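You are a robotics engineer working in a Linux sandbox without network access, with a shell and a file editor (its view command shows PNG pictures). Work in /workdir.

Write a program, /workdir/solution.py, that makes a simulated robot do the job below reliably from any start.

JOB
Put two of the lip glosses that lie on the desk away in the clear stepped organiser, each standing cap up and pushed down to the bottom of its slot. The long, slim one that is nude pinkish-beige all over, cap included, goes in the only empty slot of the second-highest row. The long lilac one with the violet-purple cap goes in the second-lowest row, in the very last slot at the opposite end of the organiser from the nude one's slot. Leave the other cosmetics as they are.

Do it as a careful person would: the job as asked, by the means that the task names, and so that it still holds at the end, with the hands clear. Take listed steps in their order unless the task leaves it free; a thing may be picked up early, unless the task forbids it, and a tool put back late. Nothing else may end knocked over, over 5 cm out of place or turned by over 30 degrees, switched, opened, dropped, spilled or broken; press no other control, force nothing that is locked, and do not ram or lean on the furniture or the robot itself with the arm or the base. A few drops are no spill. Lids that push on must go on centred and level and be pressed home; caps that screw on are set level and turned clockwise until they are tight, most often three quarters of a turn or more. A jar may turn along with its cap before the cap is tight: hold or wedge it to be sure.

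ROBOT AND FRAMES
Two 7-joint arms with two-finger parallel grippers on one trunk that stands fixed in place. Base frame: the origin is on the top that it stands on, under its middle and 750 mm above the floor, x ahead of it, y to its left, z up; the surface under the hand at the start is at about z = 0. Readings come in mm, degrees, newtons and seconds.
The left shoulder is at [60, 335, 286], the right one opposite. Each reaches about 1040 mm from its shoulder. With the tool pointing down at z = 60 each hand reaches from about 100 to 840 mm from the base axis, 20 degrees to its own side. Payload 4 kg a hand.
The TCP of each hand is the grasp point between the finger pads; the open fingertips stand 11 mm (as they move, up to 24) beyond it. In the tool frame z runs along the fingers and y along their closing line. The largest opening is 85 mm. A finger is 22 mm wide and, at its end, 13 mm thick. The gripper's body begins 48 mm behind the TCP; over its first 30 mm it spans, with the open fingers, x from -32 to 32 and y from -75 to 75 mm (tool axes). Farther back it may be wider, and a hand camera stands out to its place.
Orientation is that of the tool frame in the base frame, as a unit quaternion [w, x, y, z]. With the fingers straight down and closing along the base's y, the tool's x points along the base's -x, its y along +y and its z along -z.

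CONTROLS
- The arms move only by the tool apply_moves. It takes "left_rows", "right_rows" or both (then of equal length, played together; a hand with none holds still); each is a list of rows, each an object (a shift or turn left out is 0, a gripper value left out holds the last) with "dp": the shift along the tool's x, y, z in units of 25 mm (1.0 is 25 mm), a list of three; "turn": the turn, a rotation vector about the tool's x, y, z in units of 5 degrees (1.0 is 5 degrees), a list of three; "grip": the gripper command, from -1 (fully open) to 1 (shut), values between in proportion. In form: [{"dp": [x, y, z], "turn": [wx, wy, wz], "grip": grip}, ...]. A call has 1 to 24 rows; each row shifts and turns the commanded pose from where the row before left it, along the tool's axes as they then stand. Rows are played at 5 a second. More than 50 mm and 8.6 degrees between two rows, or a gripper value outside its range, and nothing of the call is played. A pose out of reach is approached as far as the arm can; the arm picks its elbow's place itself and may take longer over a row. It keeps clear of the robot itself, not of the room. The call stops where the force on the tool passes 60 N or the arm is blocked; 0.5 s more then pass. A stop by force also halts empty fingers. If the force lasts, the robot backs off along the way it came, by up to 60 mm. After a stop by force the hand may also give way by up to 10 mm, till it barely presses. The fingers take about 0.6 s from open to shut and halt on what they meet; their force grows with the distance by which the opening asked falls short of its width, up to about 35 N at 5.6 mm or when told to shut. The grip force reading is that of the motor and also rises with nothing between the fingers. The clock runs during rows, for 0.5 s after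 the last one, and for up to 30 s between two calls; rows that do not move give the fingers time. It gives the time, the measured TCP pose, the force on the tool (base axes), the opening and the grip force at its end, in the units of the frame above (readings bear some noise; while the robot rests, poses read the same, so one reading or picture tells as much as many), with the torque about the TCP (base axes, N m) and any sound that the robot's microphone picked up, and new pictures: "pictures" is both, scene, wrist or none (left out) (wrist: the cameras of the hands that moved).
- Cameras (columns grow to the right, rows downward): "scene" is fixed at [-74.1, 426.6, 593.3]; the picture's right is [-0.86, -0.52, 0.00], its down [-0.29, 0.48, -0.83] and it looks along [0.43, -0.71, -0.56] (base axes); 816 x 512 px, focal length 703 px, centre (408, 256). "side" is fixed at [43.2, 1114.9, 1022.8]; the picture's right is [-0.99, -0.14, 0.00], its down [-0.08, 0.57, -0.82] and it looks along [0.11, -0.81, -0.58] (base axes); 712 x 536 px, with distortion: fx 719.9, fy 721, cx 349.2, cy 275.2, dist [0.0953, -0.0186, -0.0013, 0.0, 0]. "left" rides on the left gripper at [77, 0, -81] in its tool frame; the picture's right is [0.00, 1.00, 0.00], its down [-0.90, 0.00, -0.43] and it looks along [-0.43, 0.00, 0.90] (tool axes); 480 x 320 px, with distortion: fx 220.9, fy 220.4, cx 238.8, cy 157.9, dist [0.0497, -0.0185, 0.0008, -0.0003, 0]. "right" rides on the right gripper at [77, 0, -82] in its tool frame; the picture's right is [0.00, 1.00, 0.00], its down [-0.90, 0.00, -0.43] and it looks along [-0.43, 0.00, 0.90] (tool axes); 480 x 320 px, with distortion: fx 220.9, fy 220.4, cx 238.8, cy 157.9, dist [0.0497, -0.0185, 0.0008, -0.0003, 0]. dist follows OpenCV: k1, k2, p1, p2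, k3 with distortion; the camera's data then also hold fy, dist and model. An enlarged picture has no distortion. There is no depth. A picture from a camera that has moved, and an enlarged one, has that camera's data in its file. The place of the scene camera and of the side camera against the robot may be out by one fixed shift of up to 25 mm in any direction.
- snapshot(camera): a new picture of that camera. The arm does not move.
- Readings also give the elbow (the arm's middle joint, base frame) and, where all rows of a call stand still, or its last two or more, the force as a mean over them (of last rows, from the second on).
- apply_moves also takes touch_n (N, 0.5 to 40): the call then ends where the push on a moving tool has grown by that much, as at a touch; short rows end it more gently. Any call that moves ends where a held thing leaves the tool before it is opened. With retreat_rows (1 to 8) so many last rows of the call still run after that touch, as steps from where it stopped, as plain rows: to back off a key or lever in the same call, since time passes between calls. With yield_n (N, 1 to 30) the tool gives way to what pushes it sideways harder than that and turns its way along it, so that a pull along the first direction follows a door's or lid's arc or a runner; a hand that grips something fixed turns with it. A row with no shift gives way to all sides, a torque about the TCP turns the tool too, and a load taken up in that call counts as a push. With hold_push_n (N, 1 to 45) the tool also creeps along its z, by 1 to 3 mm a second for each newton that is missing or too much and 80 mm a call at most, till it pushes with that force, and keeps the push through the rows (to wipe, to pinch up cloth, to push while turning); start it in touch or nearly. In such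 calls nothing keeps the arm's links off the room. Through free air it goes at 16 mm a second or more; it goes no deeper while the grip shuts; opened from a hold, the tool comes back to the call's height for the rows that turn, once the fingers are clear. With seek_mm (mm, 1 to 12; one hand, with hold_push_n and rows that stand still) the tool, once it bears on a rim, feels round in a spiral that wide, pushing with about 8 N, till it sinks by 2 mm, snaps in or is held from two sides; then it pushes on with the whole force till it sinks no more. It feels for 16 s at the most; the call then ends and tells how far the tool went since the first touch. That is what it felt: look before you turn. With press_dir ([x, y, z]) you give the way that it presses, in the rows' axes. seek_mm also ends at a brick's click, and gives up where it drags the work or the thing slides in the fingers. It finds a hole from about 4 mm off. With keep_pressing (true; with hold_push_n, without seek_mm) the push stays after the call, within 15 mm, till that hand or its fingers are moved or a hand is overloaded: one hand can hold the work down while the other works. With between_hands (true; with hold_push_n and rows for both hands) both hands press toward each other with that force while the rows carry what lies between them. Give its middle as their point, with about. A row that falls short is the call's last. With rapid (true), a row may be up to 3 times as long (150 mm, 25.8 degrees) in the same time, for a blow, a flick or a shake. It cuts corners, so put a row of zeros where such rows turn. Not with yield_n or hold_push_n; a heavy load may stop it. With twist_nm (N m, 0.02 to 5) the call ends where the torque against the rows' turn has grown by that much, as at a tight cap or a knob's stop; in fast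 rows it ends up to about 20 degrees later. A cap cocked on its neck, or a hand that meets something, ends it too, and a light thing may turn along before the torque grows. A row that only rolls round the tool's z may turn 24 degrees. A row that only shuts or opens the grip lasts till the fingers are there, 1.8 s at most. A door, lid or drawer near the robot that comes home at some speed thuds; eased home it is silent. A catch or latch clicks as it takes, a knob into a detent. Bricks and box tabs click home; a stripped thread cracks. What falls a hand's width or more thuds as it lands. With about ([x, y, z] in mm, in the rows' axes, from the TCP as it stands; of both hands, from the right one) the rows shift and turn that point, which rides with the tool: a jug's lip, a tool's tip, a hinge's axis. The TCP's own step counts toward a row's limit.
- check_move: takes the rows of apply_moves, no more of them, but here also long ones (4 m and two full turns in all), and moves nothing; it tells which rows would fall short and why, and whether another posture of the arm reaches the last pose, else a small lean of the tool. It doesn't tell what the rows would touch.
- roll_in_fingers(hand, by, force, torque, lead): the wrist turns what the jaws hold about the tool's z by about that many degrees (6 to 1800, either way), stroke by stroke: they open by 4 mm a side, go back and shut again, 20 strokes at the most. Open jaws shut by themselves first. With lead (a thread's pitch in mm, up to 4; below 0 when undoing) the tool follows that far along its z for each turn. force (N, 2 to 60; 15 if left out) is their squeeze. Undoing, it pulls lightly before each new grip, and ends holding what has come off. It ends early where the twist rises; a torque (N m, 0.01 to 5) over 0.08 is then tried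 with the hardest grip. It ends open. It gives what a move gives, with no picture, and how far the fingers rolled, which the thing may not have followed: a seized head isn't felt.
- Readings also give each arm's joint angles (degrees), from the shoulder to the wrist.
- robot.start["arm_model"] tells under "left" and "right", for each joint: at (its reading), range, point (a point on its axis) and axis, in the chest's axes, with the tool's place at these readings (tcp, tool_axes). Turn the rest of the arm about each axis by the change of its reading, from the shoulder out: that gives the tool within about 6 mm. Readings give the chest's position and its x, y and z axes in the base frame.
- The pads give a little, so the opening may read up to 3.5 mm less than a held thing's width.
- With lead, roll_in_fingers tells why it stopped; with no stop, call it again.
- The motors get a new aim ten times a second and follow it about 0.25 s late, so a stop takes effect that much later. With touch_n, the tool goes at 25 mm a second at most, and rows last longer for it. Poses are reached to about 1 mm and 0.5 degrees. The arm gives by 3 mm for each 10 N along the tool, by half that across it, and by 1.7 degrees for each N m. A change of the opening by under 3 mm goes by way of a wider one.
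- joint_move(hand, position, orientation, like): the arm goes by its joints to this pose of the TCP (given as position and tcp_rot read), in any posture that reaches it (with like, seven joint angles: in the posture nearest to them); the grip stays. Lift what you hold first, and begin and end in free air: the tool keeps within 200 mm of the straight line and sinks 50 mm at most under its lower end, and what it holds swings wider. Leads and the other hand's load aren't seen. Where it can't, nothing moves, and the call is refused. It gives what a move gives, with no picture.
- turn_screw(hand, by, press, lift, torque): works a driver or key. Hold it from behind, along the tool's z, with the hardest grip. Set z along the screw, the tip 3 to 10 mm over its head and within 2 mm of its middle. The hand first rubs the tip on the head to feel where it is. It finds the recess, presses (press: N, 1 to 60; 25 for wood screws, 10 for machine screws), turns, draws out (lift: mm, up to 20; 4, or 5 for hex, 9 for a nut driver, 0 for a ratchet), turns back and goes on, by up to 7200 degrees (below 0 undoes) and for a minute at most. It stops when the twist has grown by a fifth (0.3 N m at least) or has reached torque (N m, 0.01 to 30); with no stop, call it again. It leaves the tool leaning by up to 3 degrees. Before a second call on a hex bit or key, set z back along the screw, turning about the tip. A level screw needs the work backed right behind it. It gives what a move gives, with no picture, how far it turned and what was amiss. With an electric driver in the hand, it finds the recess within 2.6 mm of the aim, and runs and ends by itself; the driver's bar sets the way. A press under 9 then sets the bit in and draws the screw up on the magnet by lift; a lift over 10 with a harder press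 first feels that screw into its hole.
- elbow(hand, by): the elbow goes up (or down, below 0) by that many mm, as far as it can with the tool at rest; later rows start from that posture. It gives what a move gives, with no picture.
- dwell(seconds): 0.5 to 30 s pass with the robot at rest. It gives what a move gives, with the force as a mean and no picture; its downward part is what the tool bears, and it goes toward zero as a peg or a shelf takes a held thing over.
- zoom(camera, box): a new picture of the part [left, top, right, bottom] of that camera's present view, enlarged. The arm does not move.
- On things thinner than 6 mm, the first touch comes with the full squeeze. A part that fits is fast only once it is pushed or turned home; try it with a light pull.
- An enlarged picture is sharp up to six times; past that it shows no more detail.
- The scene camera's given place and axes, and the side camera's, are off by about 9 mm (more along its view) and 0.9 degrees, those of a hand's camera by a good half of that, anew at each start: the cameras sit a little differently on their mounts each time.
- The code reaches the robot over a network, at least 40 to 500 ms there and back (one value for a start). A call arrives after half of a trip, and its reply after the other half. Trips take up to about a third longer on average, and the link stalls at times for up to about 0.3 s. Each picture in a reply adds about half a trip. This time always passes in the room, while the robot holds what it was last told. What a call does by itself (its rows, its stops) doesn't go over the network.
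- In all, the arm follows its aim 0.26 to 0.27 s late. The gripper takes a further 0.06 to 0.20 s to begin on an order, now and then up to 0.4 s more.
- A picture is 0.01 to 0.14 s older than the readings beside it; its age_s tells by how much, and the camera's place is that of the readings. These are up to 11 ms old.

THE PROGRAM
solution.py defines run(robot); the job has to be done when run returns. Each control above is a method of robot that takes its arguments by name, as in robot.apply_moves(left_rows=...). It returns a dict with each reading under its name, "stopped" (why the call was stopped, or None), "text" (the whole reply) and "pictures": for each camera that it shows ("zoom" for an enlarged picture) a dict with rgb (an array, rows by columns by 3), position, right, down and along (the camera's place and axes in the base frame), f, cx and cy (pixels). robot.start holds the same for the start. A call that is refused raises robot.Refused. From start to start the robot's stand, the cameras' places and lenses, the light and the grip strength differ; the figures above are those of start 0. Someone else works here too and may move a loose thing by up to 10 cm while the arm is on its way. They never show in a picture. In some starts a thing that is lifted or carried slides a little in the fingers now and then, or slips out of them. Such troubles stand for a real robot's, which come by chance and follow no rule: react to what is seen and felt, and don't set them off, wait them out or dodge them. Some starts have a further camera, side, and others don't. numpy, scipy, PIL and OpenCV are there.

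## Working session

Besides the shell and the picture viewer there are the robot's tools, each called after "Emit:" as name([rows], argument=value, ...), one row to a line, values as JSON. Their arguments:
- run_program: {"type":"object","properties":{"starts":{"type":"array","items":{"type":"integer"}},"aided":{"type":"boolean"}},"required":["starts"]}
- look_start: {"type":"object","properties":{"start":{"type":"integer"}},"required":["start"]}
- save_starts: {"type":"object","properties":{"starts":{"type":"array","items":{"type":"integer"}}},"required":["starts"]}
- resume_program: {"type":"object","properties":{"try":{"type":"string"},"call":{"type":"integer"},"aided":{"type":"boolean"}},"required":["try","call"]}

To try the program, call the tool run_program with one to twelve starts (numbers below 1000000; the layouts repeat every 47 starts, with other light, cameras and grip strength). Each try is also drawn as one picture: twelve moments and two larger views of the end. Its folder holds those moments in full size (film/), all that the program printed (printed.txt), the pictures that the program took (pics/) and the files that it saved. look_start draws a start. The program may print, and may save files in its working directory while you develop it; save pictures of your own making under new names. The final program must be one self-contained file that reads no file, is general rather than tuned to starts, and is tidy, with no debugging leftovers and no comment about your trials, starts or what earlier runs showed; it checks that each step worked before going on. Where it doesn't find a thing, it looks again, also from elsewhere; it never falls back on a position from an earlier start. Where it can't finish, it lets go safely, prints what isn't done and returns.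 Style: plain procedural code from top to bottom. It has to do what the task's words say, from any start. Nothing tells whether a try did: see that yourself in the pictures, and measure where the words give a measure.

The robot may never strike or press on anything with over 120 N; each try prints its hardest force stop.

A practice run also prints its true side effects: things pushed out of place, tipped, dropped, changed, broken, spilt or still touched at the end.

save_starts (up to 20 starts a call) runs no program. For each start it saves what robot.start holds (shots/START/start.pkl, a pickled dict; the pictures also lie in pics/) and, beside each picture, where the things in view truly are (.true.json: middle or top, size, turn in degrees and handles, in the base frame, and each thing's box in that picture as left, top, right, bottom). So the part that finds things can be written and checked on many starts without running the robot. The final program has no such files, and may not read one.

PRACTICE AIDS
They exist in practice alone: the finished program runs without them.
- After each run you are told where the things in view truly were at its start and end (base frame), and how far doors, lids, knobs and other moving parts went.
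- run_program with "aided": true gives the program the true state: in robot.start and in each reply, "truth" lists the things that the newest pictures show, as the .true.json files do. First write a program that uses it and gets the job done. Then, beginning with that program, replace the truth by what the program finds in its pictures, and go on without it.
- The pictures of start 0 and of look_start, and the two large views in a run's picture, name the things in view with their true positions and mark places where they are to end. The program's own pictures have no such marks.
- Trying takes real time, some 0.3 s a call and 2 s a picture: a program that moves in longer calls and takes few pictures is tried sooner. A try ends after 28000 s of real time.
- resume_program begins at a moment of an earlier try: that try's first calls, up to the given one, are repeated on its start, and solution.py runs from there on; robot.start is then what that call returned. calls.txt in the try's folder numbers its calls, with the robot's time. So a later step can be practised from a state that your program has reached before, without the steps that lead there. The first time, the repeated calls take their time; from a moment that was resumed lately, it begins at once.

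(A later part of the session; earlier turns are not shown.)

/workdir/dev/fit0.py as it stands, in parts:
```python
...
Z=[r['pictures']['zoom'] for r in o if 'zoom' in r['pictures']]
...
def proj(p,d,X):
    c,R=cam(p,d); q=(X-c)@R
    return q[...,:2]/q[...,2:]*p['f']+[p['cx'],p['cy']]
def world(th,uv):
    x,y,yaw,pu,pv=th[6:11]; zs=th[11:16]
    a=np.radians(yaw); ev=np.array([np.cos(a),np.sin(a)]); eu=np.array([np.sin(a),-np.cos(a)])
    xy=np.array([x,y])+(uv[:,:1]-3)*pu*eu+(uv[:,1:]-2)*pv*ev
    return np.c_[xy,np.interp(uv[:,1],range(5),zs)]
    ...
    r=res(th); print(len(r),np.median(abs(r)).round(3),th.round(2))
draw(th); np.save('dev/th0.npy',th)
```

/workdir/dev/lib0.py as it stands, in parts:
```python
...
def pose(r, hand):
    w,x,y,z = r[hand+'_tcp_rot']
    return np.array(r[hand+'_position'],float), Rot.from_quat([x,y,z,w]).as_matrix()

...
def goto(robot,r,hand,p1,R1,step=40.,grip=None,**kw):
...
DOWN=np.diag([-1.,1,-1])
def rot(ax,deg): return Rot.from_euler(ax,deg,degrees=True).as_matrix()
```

View /workdir/pics/m.png

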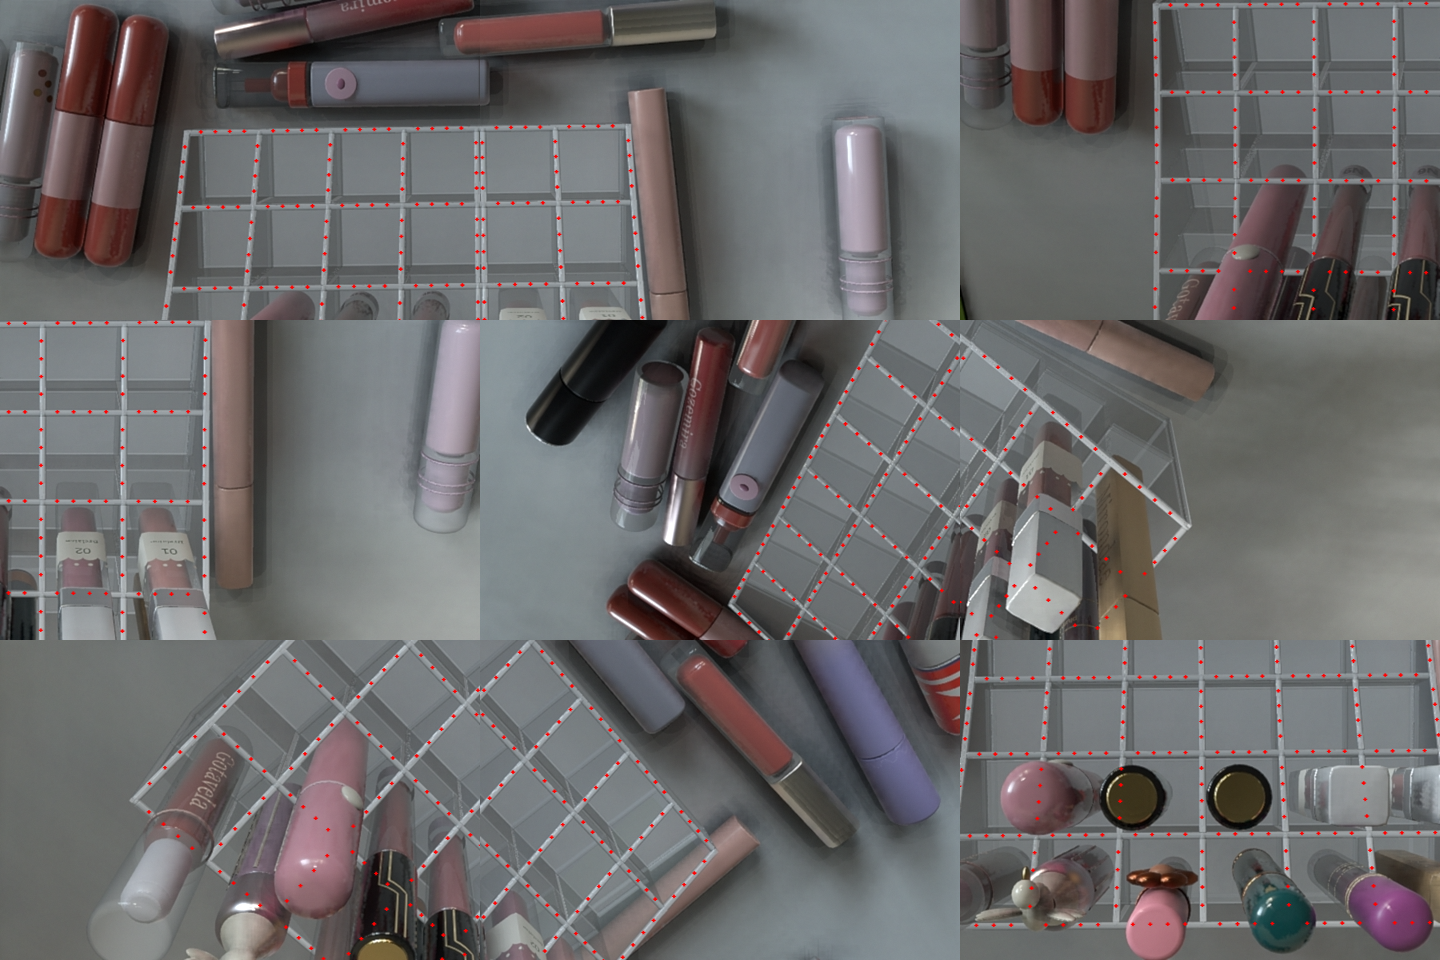

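```bash
cd /workdir; cat > dev/ortho0.py <<'E'
exec(open('dev/fit0.py').read().split('def world')[0])
th=np.load('dev/th0.npy')
xs=np.arange(210,460,.25); ys=np.arange(-140,130,.25)
X=np.stack(np.meshgrid(xs,ys,indexing='ij')+(np.full((len(xs),len(ys)),7.5),),-1) if False else np.dstack([*np.meshgrid(xs,ys,indexing='ij'),np.full((len(xs),len(ys)),7.5)])
out=np.zeros(X.shape,np.uint8)
for n in (8,7,0,1,2,3):
    q=proj(Z[n],th[:6],X).astype(np.float32)
    im=cv2.remap(Z[n]['rgb'],q[...,0],q[...,1],cv2.INTER_CUBIC)
    ok=(q[...,0]>0)&(q[...,0]<479)&(q[...,1]>0)&(q[...,1]<319)
    out[ok]=im[ok]
out=np.clip(out*1.4,0,255).astype(np.uint8)
for x in range(220,460,20):
    i=int((x-210)*4); cv2.line(out,(0,i),(15,i),(255,255,0)); cv2.putText(out,str(x),(18,i+4),0,.45,(255,255,0))
    for y in range(-140,130,20): cv2.circle(out,(int((y+140)*4),i),1,(255,255,0),-1)
for y in range(-120,130,20):
    i=int((y+140)*4); cv2.putText(out,str(y),(i-12,20),0,.45,(255,255,0))
Image.fromarray(out).save('pics/m.png')
E
python3 dev/ortho0.py
```

```text
(no output)
```

View /workdir/pics/m.png

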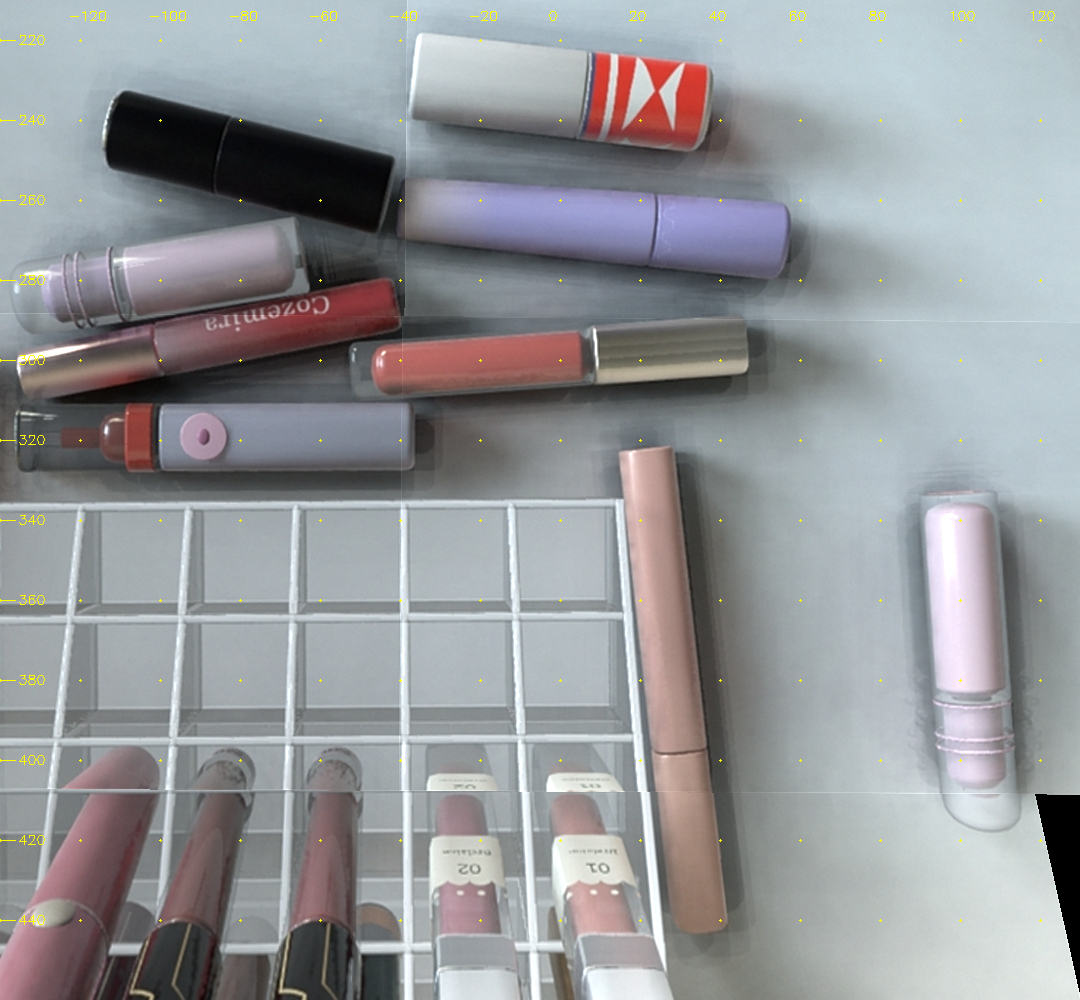

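```bash
cd /workdir; cat dev/lib0.py | sed 's/^    print(hand,.*$//' > solution.py; cat >> solution.py <<'E'
def tr(r,name):
    t=r['truth']; t=t if isinstance(t,list) else t['things']
    for x in t:
        if x['name']==name: return x
def log(r,tag,name):
    x=tr(r,name); p,R=pose(r,'left')
    print(tag,r['time'],'w',r['left_gripper_width'],'gf',r['left_gripper_force'],x and (x['centre'],x['yaw'],x['tilt'],'inhand',np.round(R.T@(np.array(x['centre'])-p))), r['stopped'] or '', r.get('sound',''))
def G(w): return 1-w/42.5
def run(robot):
    r=robot.start
    dy=tr(r,'second row first slot')['top'][1]
    r=goto(robot,r,'right',[400,-400,300],DOWN)
    N,L='slim nude lip gloss','lilac lip gloss'
    for name,end,ang,wid,spot in ((N,np.array([322.5,21.2+dy]),7,13,[330,170+dy]),(L,np.array([270.6,57.5+dy]),84+180,18.5,[250,200+dy])):
        r=goto(robot,r,'left',[300,dy+20,230],DOWN,pictures='wrist')
        log(r,'look',N); log(r,'look',L)
        x=tr(r,name)
        if np.linalg.norm(np.array(x['centre'][:2])-([364,26+dy] if name==N else [266,dy-5]))>3: print('MOVED'); continue
        a=np.array([np.cos(np.radians(ang)),np.sin(np.radians(ang))])
        R=rot('z',ang)@DOWN
        g=np.r_[end+a*(9.5-11),25.5]
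        r=goto(robot,r,'left',g+[0,0,50],R,grip=G(wid+6))
        r=goto(robot,r,'left',g+[0,0,30],R,pictures='wrist'); log(r,'pre',name)
        r=goto(robot,r,'left',g,R,step=5,touch_n=4); log(r,'down',name)
        r=robot.apply_moves(left_rows=[{'grip':1}],pictures='wrist'); log(r,'shut',name)
        r=goto(robot,r,'left',g+[0,0,30],R,step=10,pictures='wrist'); log(r,'lift',name)
        for k in range(3):
            r=goto(robot,r,'left',np.r_[spot,55+20*(k%2)]+[0,30*(k%2),0],R,step=15); log(r,'carry',name)
        r=goto(robot,r,'left',np.r_[spot,26],R,step=5,touch_n=3); log(r,'set',name)
        r=robot.apply_moves(left_rows=[{'grip':G(wid+12)}]); log(r,'open',name)
        r=goto(robot,r,'left',np.r_[spot,120],R,pictures='wrist'); log(r,'up',name)
    print(r.keys())
E
```

```text
(no output)
```

Emit:
run_program(starts=[0,1,2,3,4,5], aided=true)

```text
start 0: the program ran to its end; ended at 38 s after 25 calls; force stops 0; side effects: none; picture: runs/005_start0/film.png
truly, at the start (base frame, mm): slim nude lip gloss middle [364.0, 26.0, 7.0], turned -83.0 degrees; third row sixth slot top [402.0, -129.0, 16.0], turned -89.0 degrees; lilac lip gloss middle [266.0, -5.0, 8.0], turned -6.0 degrees; second row first slot top [375.0, 0.0, 8.0], turned -89.0 degrees; grey-blue glasses sleeve middle [593.0, -345.0, 122.0], turned -90.0 degrees; beige square lip gloss wand middle [427.0, 0.0, 103.0], turned -90.0 degrees; black sunglasses middle [548.0, -381.0, 94.0], turned -98.0 degrees; small wire sunglasses middle [528.0, -331.0, 65.0], turned -90.0 degrees; pale pink basket left handle middle [569.0, -290.0, 79.0], turned to -0.0 degrees (shut 0.0, open 104.0); brick-red lip gloss wand middle [428.0, -130.0, 95.0], turned -90.0 degrees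; plum lip gloss wand middle [427.0, -22.0, 103.0], turned -90.0 degrees; square dusty pink lip gloss wand middle [401.0, -1.0, 79.0], turned -90.0 degrees; dark teal lip gloss wand middle [427.0, -47.0, 103.0], turned -90.0 degrees; pale pink basket right handle middle [569.0, -401.0, 79.0], turned to -0.0 degrees (shut 0.0, open 104.0); blue tissue pack middle [556.0, -302.0, 35.0], turned -89.0 degrees; lens wipe box middle [544.0, -325.0, 32.0], turned -90.0 degrees
truly, at the end (base frame, mm): slim nude lip gloss middle [364.0, 26.0, 7.0], turned -83.0 degrees; third row sixth slot top [402.0, -129.0, 16.0], turned -89.0 degrees; lilac lip gloss middle [242.0, 135.0, 8.0], turned -9.0 degrees; second row first slot top [375.0, 0.0, 8.0], turned -89.0 degrees; lilac lip gloss wand middle [245.0, 157.0, 9.0], turned -9.0 degrees; blush pink lip gloss middle [363.0, 100.0, 9.0], turned -86.0 degrees; blush pink lip gloss wand middle [382.0, 102.0, 9.0], turned -86.0 degrees; red and white lipstick middle [237.0, 19.0, 10.0], turned 174.0 degrees; coral lip gloss wand middle [299.0, 6.0, 7.0], turned 4.0 degrees; sweet tub lid middle [451.0, -530.0, 109.0], turned -128.0 degrees; red and white lipstick cap middle [233.0, -17.0, 10.0], turned 174.0 degrees; black sunglasses middle [548.0, -381.0, 94.0], turned -98.0 degrees; square dusty pink lip gloss wand middle [401.0, -1.0, 79.0], turned -90.0 degrees; coral lip gloss middle [301.0, -18.0, 7.0], turned 4.0 degrees; square dusty pink lip gloss middle [401.0, -1.0, 54.0], turned -90.0 degrees; slim nude lip gloss wand middle [393.0, 29.0, 7.0], turned -83.0 degrees
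truly, parts that move: pale pink basket left handle turns from 0 (shut) to 104 (open) degrees: -0 at the start, -0 to -0 on the way, -0 at the end; pale pink basket right handle turns from 0 (shut) to 104 (open) degrees: -0 at the start, -0 to -0 on the way, -0 at the end
ft hand): the force on the tool changed by as much as was asked; the commanded pose now lies on the row's line, as far along as the tool got 
shut 8.6 w 0.0 gf 28.1 ([364.0, 26.0, 7.0], -83.0, 90, 'inhand', array([-42.,  -2.,  36.]))  
lift 9.6 w 0.0 gf 28.8 ([364.0, 26.0, 7.0], -83.0, 90, 'inhand', array([-43.,  -1.,  49.]))  
carry 12.2 w 0.0 gf 28.1 ([364.0, 26.0, 7.0], -83.0, 90, 'inhand', array([ -16., -146.,   48.]))  
carry 13.4 w 0.0 gf 28.2 ([364.0, 26.0, 7.0], -83.0, 90, 'inhand', array([ -12., -179.,   68.]))  
carry 14.6 w 0.0 gf 28.4 ([364.0, 26.0, 7.0], -83.0, 90, 'inhand', array([ -16., -145.,   49.]))  
set 16.4 w 0.0 gf 28.4 ([364.0, 26.0, 7.0], -83.0, 90, 'inhand', array([ -20., -148.,   17.]))  
open 17.4 w 24.9 gf 0.1 ([364.0, 26.0, 7.0], -83.0, 90, 'inhand', array([ -20., -148.,   18.]))  
up 18.6 w 24.9 gf 0.1 ([364.0, 26.0, 7.0], -83.0, 90, 'inhand', array([ -15., -145.,  115.]))  
look 20.4 w 24.9 gf 0.1 ([364.0, 26.0, 7.0], -83.0, 90, 'inhand', array([-63.,   6., 225.]))  
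look 20.4 w 24.9 gf 0.1 ([266.0, -5.0, 8.0], -6.0, 89, 'inhand', array([ 35., -25., 224.]))  
pre 24.4 w 24.9 gf 0.0 ([266.0, -5.0, 8.0], -6.0, 89, 'inhand', array([-64.,   3.,  47.]))  
down 26.2 w 24.9 gf 0.0 ([266.0, -5.0, 8.0], -6.0, 89, 'inhand', array([-66.,  -1.,  17.]))  
shut 27.2 w 18.4 gf 35.2 ([265.0, -5.0, 8.0], -9.0, 89, 'inhand', array([-66.,  -3.,  17.]))  
lift 28.6 w 18.4 gf 34.7 ([260.0, -9.0, 38.0], -9.0, 89, 'inhand', array([-67.,  -2.,  17.]))  
carry 31.2 w 18.4 gf 34.2 ([241.0, 135.0, 41.0], -9.0, 89, 'inhand', array([-66.,  -3.,  17.]))  
carry 32.4 w 18.4 gf 35.0 ([240.0, 163.0, 57.0], -9.0, 89, 'inhand', array([-67.,  -2.,  17.]))  
carry 33.6 w 18.4 gf 35.1 ([240.0, 133.0, 37.0], -9.0, 89, 'inhand', array([-66.,  -3.,  17.]))  
set 35.4 w 18.4 gf 34.8 ([242.0, 135.0, 9.0], -9.0, 89, 'inhand', array([-66.,  -2.,  17.]))  
open 36.4 w 31.2 gf 0.0 ([242.0, 135.0, 8.0], -9.0, 89, 'inhand', array([-66.,  -2.,  18.]))  
up 37.6 w 31.2 gf 0.1 ([242.0, 135.0, 8.0], -9.0, 89, 'inhand', array([-64.,  -3., 112.]))  
dict_keys(['stopped', 'text', 'time', 'left_position', 'left_tcp_rot', 'left_ft_force', 'left_torque', 'left_gripper_width', 'left_gripper_force', 'left_joint angles', 'left_elbow', 'right_position', 'right_tcp_rot', 'right_ft_force', 'right_torque', 'right_gripper_width', 'right_gripper_force', 'right_joint angles', 'right_elbow', "left joints allow a turn about the tool's z of", 'chest position', 'chest axes', 'truth', 'pictures'])

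start 1: the program ran to its end; ended at 40 s after 25 calls; force stops 0; side effects: none; picture: runs/005_start1/film.png
truly, at the start (base frame, mm): slim nude lip gloss middle [364.0, 126.0, 7.0], turned -83.0 degrees; third row sixth slot top [402.0, -29.0, 16.0], turned -89.0 degrees; lilac lip gloss middle [266.0, 95.0, 8.0], turned -6.0 degrees; second row first slot top [375.0, 100.0, 8.0], turned -89.0 degrees; brick-red lip gloss wand middle [428.0, -30.0, 95.0], turned -90.0 degrees; pink rosette lip gloss wand middle [427.0, 26.0, 102.0], turned -90.0 degrees; dark teal lip gloss wand middle [427.0, 53.0, 103.0], turned -90.0 degrees; dove-topped lip gloss wand middle [428.0, -4.0, 93.0], turned -90.0 degrees; pink pearl lip gloss wand middle [402.0, -5.0, 77.0], turned -90.0 degrees; black-capped terracotta lip gloss wand middle [402.0, 19.0, 78.0], turned -90.0 degrees; plum lip gloss wand middle [427.0, 78.0, 103.0], turned -90.0 degrees; black-capped rosewood lip gloss wand middle [401.0, 45.0, 78.0], turned -90.0 degrees; beige square lip gloss wand middle [427.0, 100.0, 103.0], turned -90.0 degrees; square mauve-pink lip gloss wand middle [401.0, 74.0, 78.0], turned -90.0 degrees; brick-red lip gloss middle [428.0, -30.0, 71.0], turned -90.0 degrees; pink rosette lip gloss middle [429.0, 26.0, 75.0], turned -90.0 degrees
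truly, at the end (base frame, mm): slim nude lip gloss middle [373.0, 274.0, 7.0], turned -83.0 degrees; third row sixth slot top [402.0, -29.0, 16.0], turned -89.0 degrees; lilac lip gloss middle [256.0, 190.0, 8.0], turned -4.0 degrees; second row first slot top [375.0, 100.0, 8.0], turned -89.0 degrees; lilac lip gloss wand middle [258.0, 213.0, 9.0], turned -4.0 degrees; blush pink lip gloss middle [363.0, 200.0, 9.0], turned -86.0 degrees; sweet tub lid middle [451.0, -429.0, 109.0], turned -128.0 degrees; blush pink lip gloss wand middle [382.0, 202.0, 9.0], turned -86.0 degrees; slim nude lip gloss wand middle [402.0, 278.0, 7.0], turned -83.0 degrees; red and white lipstick middle [237.0, 119.0, 10.0], turned 174.0 degrees; coral lip gloss wand middle [299.0, 106.0, 7.0], turned 4.0 degrees; red and white lipstick cap middle [233.0, 83.0, 10.0], turned 174.0 degrees; square dusty pink lip gloss wand middle [401.0, 99.0, 79.0], turned -90.0 degrees; coral lip gloss middle [301.0, 82.0, 7.0], turned 4.0 degrees; square dusty pink lip gloss middle [401.0, 99.0, 54.0], turned -90.0 degrees; red sweet tub middle [451.0, -429.0, 56.0], turned -128.0 degrees
truly, parts that move: grey-blue click pen button slides from 0 (shut) to 5 (open) mm: -0 at the start, -0 to -0 on the way, -0 at the end; white and lime pen button slides from 0 (shut) to 5 (open) mm: -0 at the start, -0 to -0 on the way, -0 at the end
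inhand', array([-44.,  -1.,  48.]))  
down 10.2 w 18.8 gf 0.0 ([364.0, 126.0, 7.0], -83.0, 90, 'inhand', array([-43.,  -2.,  17.]))  
shut 11.2 w 13.0 gf 24.3 ([364.0, 127.0, 7.0], -85.0, 90, 'inhand', array([-43.,  -0.,  17.]))  
lift 12.7 w 13.0 gf 24.9 ([365.0, 126.0, 38.0], -84.0, 90, 'inhand', array([-44.,  -1.,  18.]))  
carry 15.4 w 13.0 gf 25.1 ([372.0, 272.0, 35.0], -83.0, 93, 'inhand', array([-43.,  -1.,  19.]))  
carry 16.6 w 13.0 gf 25.2 ([373.0, 306.0, 54.0], -83.0, 93, 'inhand', array([-43.,  -0.,  20.]))  
carry 17.9 w 13.0 gf 24.9 ([372.0, 275.0, 34.0], -84.0, 93, 'inhand', array([-43.,  -0.,  20.]))  
set 19.7 w 13.0 gf 25.1 ([373.0, 274.0, 10.0], -83.0, 93, 'inhand', array([-43.,  -1.,  19.]))  
open 20.7 w 24.5 gf 0.0 ([373.0, 274.0, 7.0], -83.0, 90, 'inhand', array([-44.,  -1.,  22.]))  
up 21.9 w 24.5 gf 0.0 ([373.0, 274.0, 7.0], -83.0, 90, 'inhand', array([-44.,  -3., 114.]))  
look 23.6 w 24.5 gf 0.1 ([373.0, 274.0, 7.0], -83.0, 90, 'inhand', array([-70., 155., 220.]))  
look 23.6 w 24.5 gf 0.1 ([266.0, 95.0, 8.0], -6.0, 89, 'inhand', array([ 37., -24., 218.]))  
pre 27.8 w 24.5 gf 0.1 ([266.0, 95.0, 8.0], -6.0, 89, 'inhand', array([-63.,   1.,  48.]))  
down 29.8 w 24.5 gf 0.1 ([266.0, 95.0, 8.0], -6.0, 89, 'inhand', array([-68.,   3.,  18.]))  
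shut 31.1 w 18.3 gf 24.7 ([266.0, 95.0, 8.0], -4.0, 89, 'inhand', array([-68.,   3.,  18.]))  
lift 32.4 w 18.3 gf 24.8 ([266.0, 92.0, 39.0], -4.0, 89, 'inhand', array([-68.,   2.,  17.]))  
carry 34.8 w 18.3 gf 24.8 ([256.0, 175.0, 38.0], -4.0, 89, 'inhand', array([-68.,   3.,  17.]))  
carry 35.7 w 18.3 gf 25.2 ([256.0, 181.0, 40.0], -4.0, 89, 'inhand', array([-68.,   3.,  17.]))  
carry 36.5 w 18.3 gf 24.8 ([256.0, 187.0, 40.0], -4.0, 89, 'inhand', array([-67.,   3.,  17.]))  
set 37.5 w 18.3 gf 24.8 ([257.0, 190.0, 38.0], -4.0, 89, 'inhand', array([-68.,   3.,  18.]))  
open 38.6 w 31.2 gf 0.1 ([256.0, 190.0, 8.0], -4.0, 89, 'inhand', array([-68.,   2.,  48.]))  
up 39.7 w 31.2 gf 0.1 ([256.0, 190.0, 8.0], -4.0, 89, 'inhand', array([-107.,   17.,  114.]))  
dict_keys(['stopped', 'text', 'time', 'left_position', 'left_tcp_rot', 'left_ft_force', 'left_torque', 'left_gripper_width', 'left_gripper_force', 'left_joint angles', 'left_elbow', 'right_position', 'right_tcp_rot', 'right_ft_force', 'right_torque', 'right_gripper_width', 'right_gripper_force', 'right_joint angles', 'right_elbow', "left joints allow a turn about the tool's z of", 'chest position', 'chest axes', 'truth', 'pictures'])

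start 2: the program ran to its end; ended at 42 s after 25 calls; force stops 0; side effects: none; picture: runs/005_start2/film.png
truly, at the start (base frame, mm): slim nude lip gloss middle [364.0, 76.0, 7.0], turned -83.0 degrees; third row sixth slot top [402.0, -79.0, 16.0], turned -89.0 degrees; lilac lip gloss middle [266.0, 45.0, 8.0], turned -6.0 degrees; second row first slot top [375.0, 50.0, 8.0], turned -89.0 degrees; brick-red lip gloss wand middle [428.0, -80.0, 95.0], turned -90.0 degrees; pink rosette lip gloss wand middle [427.0, -24.0, 102.0], turned -90.0 degrees; dove-topped lip gloss wand middle [428.0, -54.0, 93.0], turned -90.0 degrees; beige square lip gloss wand middle [427.0, 50.0, 103.0], turned -90.0 degrees; dark teal lip gloss wand middle [427.0, 3.0, 103.0], turned -90.0 degrees; pink pearl lip gloss wand middle [402.0, -55.0, 77.0], turned -90.0 degrees; lilac highlighter pen cap middle [570.0, 365.0, 123.0], turned -58.0 degrees; black-capped terracotta lip gloss wand middle [402.0, -31.0, 78.0], turned -90.0 degrees; plum lip gloss wand middle [427.0, 28.0, 103.0], turned -90.0 degrees; grey-capped pen cap middle [557.0, 376.0, 119.0], turned -59.0 degrees; brick-red lip gloss middle [428.0, -80.0, 71.0], turned -90.0 degrees; green-capped pen cap middle [552.0, 392.0, 123.0], turned -59.0 degrees
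truly, at the end (base frame, mm): slim nude lip gloss middle [374.0, 226.0, 7.0], turned -83.0 degrees; third row sixth slot top [402.0, -79.0, 16.0], turned -89.0 degrees; lilac lip gloss middle [248.0, 175.0, 8.0], turned -5.0 degrees; second row first slot top [375.0, 50.0, 8.0], turned -89.0 degrees; lilac lip gloss wand middle [250.0, 197.0, 9.0], turned -5.0 degrees; blush pink lip gloss middle [363.0, 150.0, 9.0], turned -86.0 degrees; blush pink lip gloss wand middle [382.0, 152.0, 9.0], turned -86.0 degrees; sweet tub lid middle [451.0, -480.0, 109.0], turned -128.0 degrees; red and white lipstick middle [237.0, 69.0, 10.0], turned 174.0 degrees; slim nude lip gloss wand middle [403.0, 229.0, 7.0], turned -83.0 degrees; coral lip gloss wand middle [299.0, 56.0, 7.0], turned 4.0 degrees; red and white lipstick cap middle [233.0, 33.0, 10.0], turned 174.0 degrees; square dusty pink lip gloss wand middle [401.0, 49.0, 79.0], turned -90.0 degrees; coral lip gloss middle [301.0, 32.0, 7.0], turned 4.0 degrees; black sunglasses middle [548.0, -331.0, 94.0], turned -98.0 degrees; square dusty pink lip gloss middle [401.0, 49.0, 54.0], turned -90.0 degrees
truly, parts that move: white and lime pen button slides from 0 (shut) to 5 (open) mm: -0 at the start, -0 to -0 on the way, -0 at the end
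0, 90, 'inhand', array([-44.,   0.,  49.]))  
down 9.9 w 19.3 gf 0.0 ([364.0, 76.0, 7.0], -83.0, 90, 'inhand', array([-43.,   1.,  19.]))  
shut 11.2 w 13.1 gf 30.1 ([364.0, 75.0, 7.0], -83.0, 90, 'inhand', array([-43.,  -0.,  19.]))  
lift 12.7 w 13.1 gf 29.9 ([364.0, 76.0, 36.0], -83.0, 90, 'inhand', array([-43.,  -0.,  19.]))  
carry 15.5 w 13.1 gf 29.8 ([373.0, 226.0, 36.0], -83.0, 90, 'inhand', array([-43.,   0.,  19.]))  
carry 16.9 w 13.1 gf 30.2 ([373.0, 255.0, 55.0], -83.0, 90, 'inhand', array([-43.,   0.,  19.]))  
carry 18.2 w 13.1 gf 29.9 ([372.0, 225.0, 36.0], -83.0, 90, 'inhand', array([-43.,   0.,  19.]))  
set 20.1 w 13.1 gf 29.6 ([373.0, 226.0, 7.0], -83.0, 90, 'inhand', array([-43.,   0.,  19.]))  
open 21.3 w 25.2 gf 0.0 ([374.0, 226.0, 7.0], -83.0, 90, 'inhand', array([-43.,   0.,  18.]))  
up 22.6 w 25.2 gf 0.0 ([374.0, 226.0, 7.0], -83.0, 90, 'inhand', array([-45.,   2., 114.]))  
look 24.6 w 25.2 gf 0.1 ([374.0, 226.0, 7.0], -83.0, 90, 'inhand', array([-75., 154., 226.]))  
look 24.6 w 25.2 gf 0.1 ([266.0, 45.0, 8.0], -6.0, 89, 'inhand', array([ 33., -27., 224.]))  
pre 29.1 w 25.2 gf 0.0 ([266.0, 45.0, 8.0], -6.0, 89, 'inhand', array([-65.,   2.,  47.]))  
down 31.1 w 25.2 gf 0.1 ([266.0, 45.0, 8.0], -6.0, 89, 'inhand', array([-63.,   2.,  18.]))  
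shut 32.2 w 18.6 gf 29.4 ([266.0, 45.0, 8.0], -5.0, 89, 'inhand', array([-63.,   2.,  18.]))  
lift 33.7 w 18.6 gf 29.5 ([266.0, 44.0, 37.0], -5.0, 89, 'inhand', array([-64.,   1.,  18.]))  
carry 37.0 w 18.6 gf 29.9 ([250.0, 165.0, 38.0], -5.0, 89, 'inhand', array([-63.,   2.,  18.]))  
carry 38.0 w 18.6 gf 29.5 ([249.0, 170.0, 41.0], -5.0, 89, 'inhand', array([-64.,   1.,  18.]))  
carry 38.9 w 18.6 gf 30.5 ([250.0, 173.0, 41.0], -5.0, 89, 'inhand', array([-64.,   1.,  18.]))  
set 40.0 w 18.6 gf 29.7 ([250.0, 175.0, 36.0], -5.0, 88, 'inhand', array([-63.,   1.,  18.]))  
open 41.1 w 31.0 gf 0.0 ([248.0, 175.0, 8.0], -5.0, 89, 'inhand', array([-64.,  -1.,  46.]))  
up 42.3 w 31.0 gf 0.1 ([248.0, 175.0, 8.0], -5.0, 89, 'inhand', array([-73.,   6., 112.]))  
dict_keys(['stopped', 'text', 'time', 'left_position', 'left_tcp_rot', 'left_ft_force', 'left_torque', 'left_gripper_width', 'left_gripper_force', 'left_joint angles', 'left_elbow', 'right_position', 'right_tcp_rot', 'right_ft_force', 'right_torque', 'right_gripper_width', 'right_gripper_force', 'right_joint angles', 'right_elbow', "left joints allow a turn about the tool's z of", 'chest position', 'chest axes', 'truth', 'pictures'])

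start 3: the program ran to its end; ended at 39 s after 25 calls; force stops 0; side effects: none; picture: runs/005_start3/film.png
truly, at the start (base frame, mm): slim nude lip gloss middle [364.0, 26.0, 7.0], turned -83.0 degrees; third row sixth slot top [402.0, -129.0, 16.0], turned -89.0 degrees; lilac lip gloss middle [266.0, -5.0, 8.0], turned -6.0 degrees; second row first slot top [375.0, 0.0, 8.0], turned -89.0 degrees; beige square lip gloss wand middle [427.0, 0.0, 103.0], turned -90.0 degrees; plum lip gloss wand middle [427.0, -22.0, 103.0], turned -90.0 degrees; square dusty pink lip gloss wand middle [401.0, -1.0, 79.0], turned -90.0 degrees; dark teal lip gloss wand middle [427.0, -47.0, 103.0], turned -90.0 degrees; grey-blue glasses sleeve middle [594.0, -345.0, 122.0], turned -90.0 degrees; square mauve-pink lip gloss wand middle [401.0, -26.0, 78.0], turned -90.0 degrees; black sunglasses middle [548.0, -381.0, 94.0], turned -98.0 degrees; beige square lip gloss middle [427.0, 0.0, 74.0], turned -90.0 degrees; pink rosette lip gloss wand middle [427.0, -74.0, 102.0], turned -90.0 degrees; plum lip gloss middle [427.0, -22.0, 75.0], turned -90.0 degrees; black-capped rosewood lip gloss wand middle [401.0, -55.0, 78.0], turned -90.0 degrees; pale pink basket left handle middle [569.0, -290.0, 79.0], turned to -0.0 degrees (shut 0.0, open 104.0)
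truly, at the end (base frame, mm): slim nude lip gloss middle [364.0, 26.0, 7.0], turned -83.0 degrees; third row sixth slot top [402.0, -129.0, 16.0], turned -90.0 degrees; lilac lip gloss middle [246.0, 136.0, 8.0], turned -4.0 degrees; second row first slot top [376.0, 0.0, 8.0], turned -90.0 degrees; lilac lip gloss wand middle [248.0, 159.0, 9.0], turned -4.0 degrees; blush pink lip gloss middle [363.0, 100.0, 9.0], turned -86.0 degrees; blush pink lip gloss wand middle [382.0, 102.0, 9.0], turned -86.0 degrees; red and white lipstick middle [237.0, 19.0, 10.0], turned 174.0 degrees; coral lip gloss wand middle [299.0, 6.0, 7.0], turned 4.0 degrees; sweet tub lid middle [451.0, -530.0, 109.0], turned -128.0 degrees; red and white lipstick cap middle [233.0, -17.0, 10.0], turned 174.0 degrees; black sunglasses middle [548.0, -381.0, 94.0], turned -98.0 degrees; square dusty pink lip gloss wand middle [401.0, -1.0, 79.0], turned -90.0 degrees; coral lip gloss middle [301.0, -18.0, 7.0], turned 4.0 degrees; square dusty pink lip gloss middle [401.0, -1.0, 54.0], turned -90.0 degrees; slim nude lip gloss wand middle [393.0, 29.0, 7.0], turned -83.0 degrees
truly, parts that move: pale pink basket left handle turns from 0 (shut) to 104 (open) degrees: -0 at the start, -0 to -0 on the way, -0 at the end
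ft hand): the force on the tool changed by as much as was asked; the commanded pose now lies on the row's line, as far along as the tool got 
shut 8.3 w 0.0 gf 33.2 ([364.0, 26.0, 7.0], -83.0, 90, 'inhand', array([-43.,  -0.,  34.]))  
lift 9.4 w 0.0 gf 33.9 ([364.0, 26.0, 7.0], -83.0, 90, 'inhand', array([-44.,  -1.,  48.]))  
carry 12.1 w 0.0 gf 33.9 ([364.0, 26.0, 7.0], -83.0, 90, 'inhand', array([ -14., -146.,   50.]))  
carry 13.3 w 0.0 gf 33.3 ([364.0, 26.0, 7.0], -83.0, 90, 'inhand', array([ -14., -180.,   66.]))  
carry 14.6 w 0.0 gf 33.6 ([364.0, 26.0, 7.0], -83.0, 90, 'inhand', array([ -16., -144.,   49.]))  
set 16.4 w 0.0 gf 34.1 ([364.0, 26.0, 7.0], -83.0, 90, 'inhand', array([ -17., -148.,   19.]))  
open 17.6 w 24.9 gf 0.1 ([364.0, 26.0, 7.0], -83.0, 90, 'inhand', array([ -17., -148.,   20.]))  
up 18.8 w 24.9 gf 0.1 ([364.0, 26.0, 7.0], -83.0, 90, 'inhand', array([ -17., -147.,  114.]))  
look 20.5 w 24.9 gf 0.1 ([364.0, 26.0, 7.0], -83.0, 90, 'inhand', array([-63.,   8., 222.]))  
look 20.5 w 24.9 gf 0.1 ([266.0, -5.0, 8.0], -6.0, 89, 'inhand', array([ 35., -24., 221.]))  
pre 24.6 w 24.9 gf 0.1 ([266.0, -5.0, 8.0], -6.0, 89, 'inhand', array([-64.,   3.,  46.]))  
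down 26.5 w 24.9 gf 0.0 ([266.0, -5.0, 8.0], -6.0, 89, 'inhand', array([-64.,   3.,  18.]))  
shut 27.5 w 18.3 gf 42.0 ([266.0, -6.0, 8.0], -4.0, 89, 'inhand', array([-65.,   3.,  18.]))  
lift 28.8 w 18.3 gf 41.4 ([268.0, -5.0, 38.0], -3.0, 89, 'inhand', array([-65.,   3.,  18.]))  
carry 31.5 w 18.3 gf 41.5 ([245.0, 135.0, 38.0], -4.0, 89, 'inhand', array([-65.,   2.,  17.]))  
carry 32.7 w 18.3 gf 42.0 ([247.0, 165.0, 59.0], -4.0, 89, 'inhand', array([-64.,   3.,  18.]))  
carry 33.9 w 18.3 gf 42.0 ([246.0, 136.0, 36.0], -4.0, 88, 'inhand', array([-64.,   3.,  17.]))  
set 35.8 w 18.3 gf 41.8 ([246.0, 135.0, 9.0], -4.0, 89, 'inhand', array([-65.,   2.,  17.]))  
open 37.3 w 30.6 gf 0.2 ([246.0, 136.0, 8.0], -4.0, 89, 'inhand', array([-64.,   2.,  18.]))  
up 38.5 w 30.6 gf 0.0 ([246.0, 136.0, 8.0], -4.0, 89, 'inhand', array([-64.,   3., 111.]))  
dict_keys(['stopped', 'text', 'time', 'left_position', 'left_tcp_rot', 'left_ft_force', 'left_torque', 'left_gripper_width', 'left_gripper_force', 'left_joint angles', 'left_elbow', 'right_position', 'right_tcp_rot', 'right_ft_force', 'right_torque', 'right_gripper_width', 'right_gripper_force', 'right_joint angles', 'right_elbow', "left joints allow a turn about the tool's z of", 'chest position', 'chest axes', 'truth', 'pictures'])

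start 4: the program ran to its end; ended at 38 s after 25 calls; force stops 0; side effects: none; picture: runs/005_start4/film.png
truly, at the start (base frame, mm): slim nude lip gloss middle [364.0, 126.0, 7.0], turned -83.0 degrees; third row sixth slot top [402.0, -29.0, 16.0], turned -89.0 degrees; lilac lip gloss middle [266.0, 95.0, 8.0], turned -6.0 degrees; second row first slot top [375.0, 100.0, 8.0], turned -89.0 degrees; grey-blue glasses sleeve middle [593.0, -245.0, 122.0], turned -90.0 degrees; pale pink basket left handle middle [569.0, -190.0, 79.0], turned to -0.0 degrees (shut 0.0, open 104.0); small wire sunglasses middle [528.0, -231.0, 65.0], turned -90.0 degrees; black sunglasses middle [548.0, -281.0, 94.0], turned -98.0 degrees; brick-red lip gloss wand middle [428.0, -30.0, 95.0], turned -90.0 degrees; blue tissue pack middle [556.0, -202.0, 35.0], turned -89.0 degrees; small black hard case middle [587.0, -235.0, 50.0], turned -90.0 degrees; lens wipe box middle [544.0, -225.0, 32.0], turned -90.0 degrees; dove-topped lip gloss wand middle [428.0, -4.0, 93.0], turned -90.0 degrees; pale pink basket right handle middle [569.0, -301.0, 79.0], turned to -0.0 degrees (shut 0.0, open 104.0); black spectacle case middle [586.0, -280.0, 62.0], turned -90.0 degrees; pink rosette lip gloss wand middle [427.0, 26.0, 102.0], turned -90.0 degrees
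truly, at the end (base frame, mm): slim nude lip gloss middle [364.0, 126.0, 7.0], turned -83.0 degrees; third row sixth slot top [402.0, -29.0, 16.0], turned -90.0 degrees; lilac lip gloss middle [255.0, 191.0, 8.0], turned -5.0 degrees; second row first slot top [376.0, 100.0, 8.0], turned -90.0 degrees; lilac lip gloss wand middle [256.0, 214.0, 9.0], turned -5.0 degrees; blush pink lip gloss middle [363.0, 200.0, 9.0], turned -86.0 degrees; sweet tub lid middle [451.0, -430.0, 109.0], turned -128.0 degrees; blush pink lip gloss wand middle [382.0, 202.0, 9.0], turned -86.0 degrees; red and white lipstick middle [237.0, 119.0, 10.0], turned 174.0 degrees; coral lip gloss wand middle [299.0, 105.0, 7.0], turned 5.0 degrees; red and white lipstick cap middle [233.0, 83.0, 10.0], turned 174.0 degrees; square dusty pink lip gloss wand middle [402.0, 99.0, 79.0], turned -90.0 degrees; coral lip gloss middle [301.0, 81.0, 7.0], turned 5.0 degrees; red sweet tub middle [451.0, -430.0, 56.0], turned -128.0 degrees; square dusty pink lip gloss middle [402.0, 99.0, 54.0], turned -90.0 degrees; slim nude lip gloss wand middle [393.0, 129.0, 7.0], turned -83.0 degrees
truly, parts that move: pale pink basket left handle turns from 0 (shut) to 104 (open) degrees: -0 at the start, -0 to -0 on the way, -0 at the end; pale pink basket right handle turns from 0 (shut) to 104 (open) degrees: -0 at the start, -0 to -0 on the way, -0 at the end; powder compact lid turns from 0 (shut) to 100 (open) degrees: 0.1 at the start, 0.1 to 0.1 on the way, 0.1 at the end; white and lime pen button slides from 0 (shut) to 5 (open) mm: -0 at the start, -0 to -0 on the way, -0 at the end
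force on the tool changed by as much as was asked; the commanded pose now lies on the row's line, as far along as the tool got 
shut 9.8 w 0.3 gf 31.6 ([364.0, 126.0, 7.0], -83.0, 90, 'inhand', array([-42.,   1.,  31.]))  
lift 10.8 w 0.3 gf 31.6 ([364.0, 126.0, 7.0], -83.0, 90, 'inhand', array([-43.,  -0.,  49.]))  
carry 13.5 w 0.3 gf 31.4 ([364.0, 126.0, 7.0], -83.0, 90, 'inhand', array([ -16., -147.,   48.]))  
carry 14.7 w 0.3 gf 31.3 ([364.0, 126.0, 7.0], -83.0, 90, 'inhand', array([ -13., -178.,   68.]))  
carry 15.8 w 0.3 gf 31.1 ([364.0, 126.0, 7.0], -83.0, 90, 'inhand', array([ -16., -147.,   49.]))  
set 17.6 w 0.3 gf 32.2 ([364.0, 126.0, 7.0], -83.0, 90, 'inhand', array([ -16., -147.,   18.]))  
open 18.6 w 24.6 gf 0.1 ([364.0, 126.0, 7.0], -83.0, 90, 'inhand', array([ -16., -147.,   18.]))  
up 19.8 w 24.6 gf 0.0 ([364.0, 126.0, 7.0], -83.0, 90, 'inhand', array([ -15., -146.,  113.]))  
look 21.6 w 24.6 gf 0.1 ([364.0, 126.0, 7.0], -83.0, 90, 'inhand', array([-64.,   7., 223.]))  
look 21.6 w 24.6 gf 0.1 ([266.0, 95.0, 8.0], -6.0, 89, 'inhand', array([ 33., -25., 222.]))  
pre 25.6 w 24.6 gf 0.0 ([266.0, 95.0, 8.0], -6.0, 89, 'inhand', array([-65.,   2.,  48.]))  
down 27.6 w 24.6 gf 0.1 ([266.0, 95.0, 8.0], -6.0, 89, 'inhand', array([-62.,   2.,  17.]))  
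shut 28.8 w 18.3 gf 39.0 ([266.0, 95.0, 8.0], -4.0, 89, 'inhand', array([-62.,   1.,  16.]))  
lift 30.4 w 18.3 gf 38.8 ([267.0, 98.0, 39.0], -4.0, 89, 'inhand', array([-62.,   2.,  17.]))  
carry 32.7 w 18.3 gf 38.6 ([256.0, 176.0, 39.0], -4.0, 89, 'inhand', array([-63.,   2.,  16.]))  
carry 33.5 w 18.3 gf 38.7 ([256.0, 182.0, 41.0], -4.0, 89, 'inhand', array([-63.,   2.,  16.]))  
carry 34.3 w 18.3 gf 39.0 ([256.0, 188.0, 41.0], -4.0, 89, 'inhand', array([-63.,   3.,  17.]))  
set 35.3 w 18.3 gf 38.7 ([257.0, 192.0, 39.0], -4.0, 89, 'inhand', array([-62.,   2.,  16.]))  
open 36.3 w 30.7 gf 0.0 ([255.0, 191.0, 8.0], -5.0, 89, 'inhand', array([-63.,   1.,  47.]))  
up 37.6 w 30.7 gf 0.0 ([255.0, 191.0, 8.0], -5.0, 89, 'inhand', array([-106.,   17.,  112.]))  
dict_keys(['stopped', 'text', 'time', 'left_position', 'left_tcp_rot', 'left_ft_force', 'left_torque', 'left_gripper_width', 'left_gripper_force', 'left_joint angles', 'left_elbow', 'right_position', 'right_tcp_rot', 'right_ft_force', 'right_torque', 'right_gripper_width', 'right_gripper_force', 'right_joint angles', 'right_elbow', "left joints allow a turn about the tool's z of", 'chest position', 'chest axes', 'truth', 'pictures'])

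start 5: the program ran to its end; ended at 39 s after 25 calls; force stops 0; side effects: none; picture: runs/005_start5/film.png
truly, at the start (base frame, mm): slim nude lip gloss middle [364.0, 76.0, 7.0], turned -83.0 degrees; third row sixth slot top [402.0, -79.0, 16.0], turned -89.0 degrees; lilac lip gloss middle [266.0, 45.0, 8.0], turned -6.0 degrees; second row first slot top [375.0, 50.0, 8.0], turned -89.0 degrees; brick-red lip gloss wand middle [428.0, -80.0, 95.0], turned -90.0 degrees; pink rosette lip gloss wand middle [427.0, -24.0, 102.0], turned -90.0 degrees; dark teal lip gloss wand middle [427.0, 3.0, 103.0], turned -90.0 degrees; dove-topped lip gloss wand middle [428.0, -54.0, 93.0], turned -90.0 degrees; lilac highlighter pen cap middle [570.0, 365.0, 123.0], turned -58.0 degrees; grey-capped pen cap middle [557.0, 376.0, 119.0], turned -59.0 degrees; pink pearl lip gloss wand middle [402.0, -55.0, 77.0], turned -90.0 degrees; green-capped pen cap middle [552.0, 392.0, 123.0], turned -59.0 degrees; plum lip gloss wand middle [427.0, 28.0, 103.0], turned -90.0 degrees; black-capped terracotta lip gloss wand middle [402.0, -31.0, 78.0], turned -90.0 degrees; black gel pen cap middle [615.0, 380.0, 138.0], turned -59.0 degrees; black-capped rosewood lip gloss wand middle [401.0, -5.0, 78.0], turned -90.0 degrees
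truly, at the end (base frame, mm): slim nude lip gloss middle [364.0, 76.0, 7.0], turned -83.0 degrees; third row sixth slot top [402.0, -79.0, 16.0], turned -89.0 degrees; lilac lip gloss middle [253.0, 176.0, 8.0], turned -3.0 degrees; second row first slot top [375.0, 50.0, 8.0], turned -89.0 degrees; lilac lip gloss wand middle [254.0, 199.0, 9.0], turned -3.0 degrees; blush pink lip gloss middle [363.0, 150.0, 9.0], turned -86.0 degrees; blush pink lip gloss wand middle [382.0, 152.0, 9.0], turned -86.0 degrees; sweet tub lid middle [451.0, -480.0, 109.0], turned -128.0 degrees; red and white lipstick middle [237.0, 69.0, 10.0], turned 174.0 degrees; coral lip gloss wand middle [299.0, 56.0, 7.0], turned 4.0 degrees; red and white lipstick cap middle [233.0, 33.0, 10.0], turned 174.0 degrees; square dusty pink lip gloss wand middle [401.0, 49.0, 79.0], turned -90.0 degrees; coral lip gloss middle [301.0, 31.0, 7.0], turned 4.0 degrees; black sunglasses middle [548.0, -331.0, 94.0], turned -98.0 degrees; square dusty pink lip gloss middle [401.0, 49.0, 54.0], turned -90.0 degrees; slim nude lip gloss wand middle [393.0, 79.0, 7.0], turned -83.0 degrees
truly, parts that move: white and lime pen button slides from 0 (shut) to 5 (open) mm: -0 at the start, -0 to -0 on the way, -0 at the end; grey-blue click pen button slides from 0 (shut) to 5 (open) mm: -0 at the start, -0 to -0 on the way, -0 at the end
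hand): the force on the tool changed by as much as was asked; the commanded pose now lies on the row's line, as far along as the tool got 
shut 10.0 w 0.1 gf 28.9 ([364.0, 76.0, 7.0], -83.0, 90, 'inhand', array([-43.,   1.,  34.]))  
lift 11.0 w 0.1 gf 29.0 ([364.0, 76.0, 7.0], -83.0, 90, 'inhand', array([-43.,  -1.,  47.]))  
carry 13.6 w 0.1 gf 28.3 ([364.0, 76.0, 7.0], -83.0, 90, 'inhand', array([ -16., -148.,   49.]))  
carry 14.8 w 0.1 gf 28.9 ([364.0, 76.0, 7.0], -83.0, 90, 'inhand', array([ -13., -176.,   68.]))  
carry 16.0 w 0.1 gf 28.2 ([364.0, 76.0, 7.0], -83.0, 90, 'inhand', array([ -17., -146.,   47.]))  
set 17.8 w 0.1 gf 28.6 ([364.0, 76.0, 7.0], -83.0, 90, 'inhand', array([ -16., -147.,   21.]))  
open 18.9 w 24.7 gf 0.0 ([364.0, 76.0, 7.0], -83.0, 90, 'inhand', array([ -16., -147.,   19.]))  
up 20.1 w 24.7 gf 0.1 ([364.0, 76.0, 7.0], -83.0, 90, 'inhand', array([ -16., -147.,  112.]))  
look 21.7 w 24.7 gf 0.1 ([364.0, 76.0, 7.0], -83.0, 90, 'inhand', array([-60.,   8., 226.]))  
look 21.7 w 24.7 gf 0.1 ([266.0, 45.0, 8.0], -6.0, 89, 'inhand', array([ 38., -22., 225.]))  
pre 25.8 w 24.7 gf 0.0 ([266.0, 45.0, 8.0], -6.0, 89, 'inhand', array([-64.,   1.,  48.]))  
down 27.8 w 24.7 gf 0.1 ([266.0, 45.0, 8.0], -6.0, 89, 'inhand', array([-63.,   3.,  16.]))  
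shut 29.0 w 18.5 gf 38.6 ([268.0, 44.0, 8.0], -2.0, 89, 'inhand', array([-64.,   4.,  16.]))  
lift 30.4 w 18.5 gf 39.5 ([268.0, 45.0, 39.0], -2.0, 89, 'inhand', array([-63.,   5.,  17.]))  
carry 33.5 w 18.5 gf 38.9 ([253.0, 165.0, 39.0], -2.0, 88, 'inhand', array([-64.,   4.,  17.]))  
carry 34.5 w 18.5 gf 38.5 ([254.0, 177.0, 46.0], -2.0, 88, 'inhand', array([-64.,   5.,  17.]))  
carry 35.2 w 18.5 gf 38.4 ([254.0, 178.0, 45.0], -2.0, 88, 'inhand', array([-64.,   5.,  16.]))  
set 36.2 w 18.5 gf 38.6 ([254.0, 179.0, 41.0], -2.0, 88, 'inhand', array([-63.,   5.,  16.]))  
open 37.7 w 30.8 gf 0.1 ([253.0, 176.0, 8.0], -3.0, 89, 'inhand', array([-67.,   4.,  49.]))  
up 38.7 w 30.8 gf 0.0 ([253.0, 176.0, 8.0], -3.0, 89, 'inhand', array([-74.,  10., 111.]))  
dict_keys(['stopped', 'text', 'time', 'left_position', 'left_tcp_rot', 'left_ft_force', 'left_torque', 'left_gripper_width', 'left_gripper_force', 'left_joint angles', 'left_elbow', 'right_position', 'right_tcp_rot', 'right_ft_force', 'right_torque', 'right_gripper_width', 'right_gripper_force', 'right_joint angles', 'right_elbow', "left joints allow a turn about the tool's z of", 'chest position', 'chest axes', 'truth', 'pictures'])
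```

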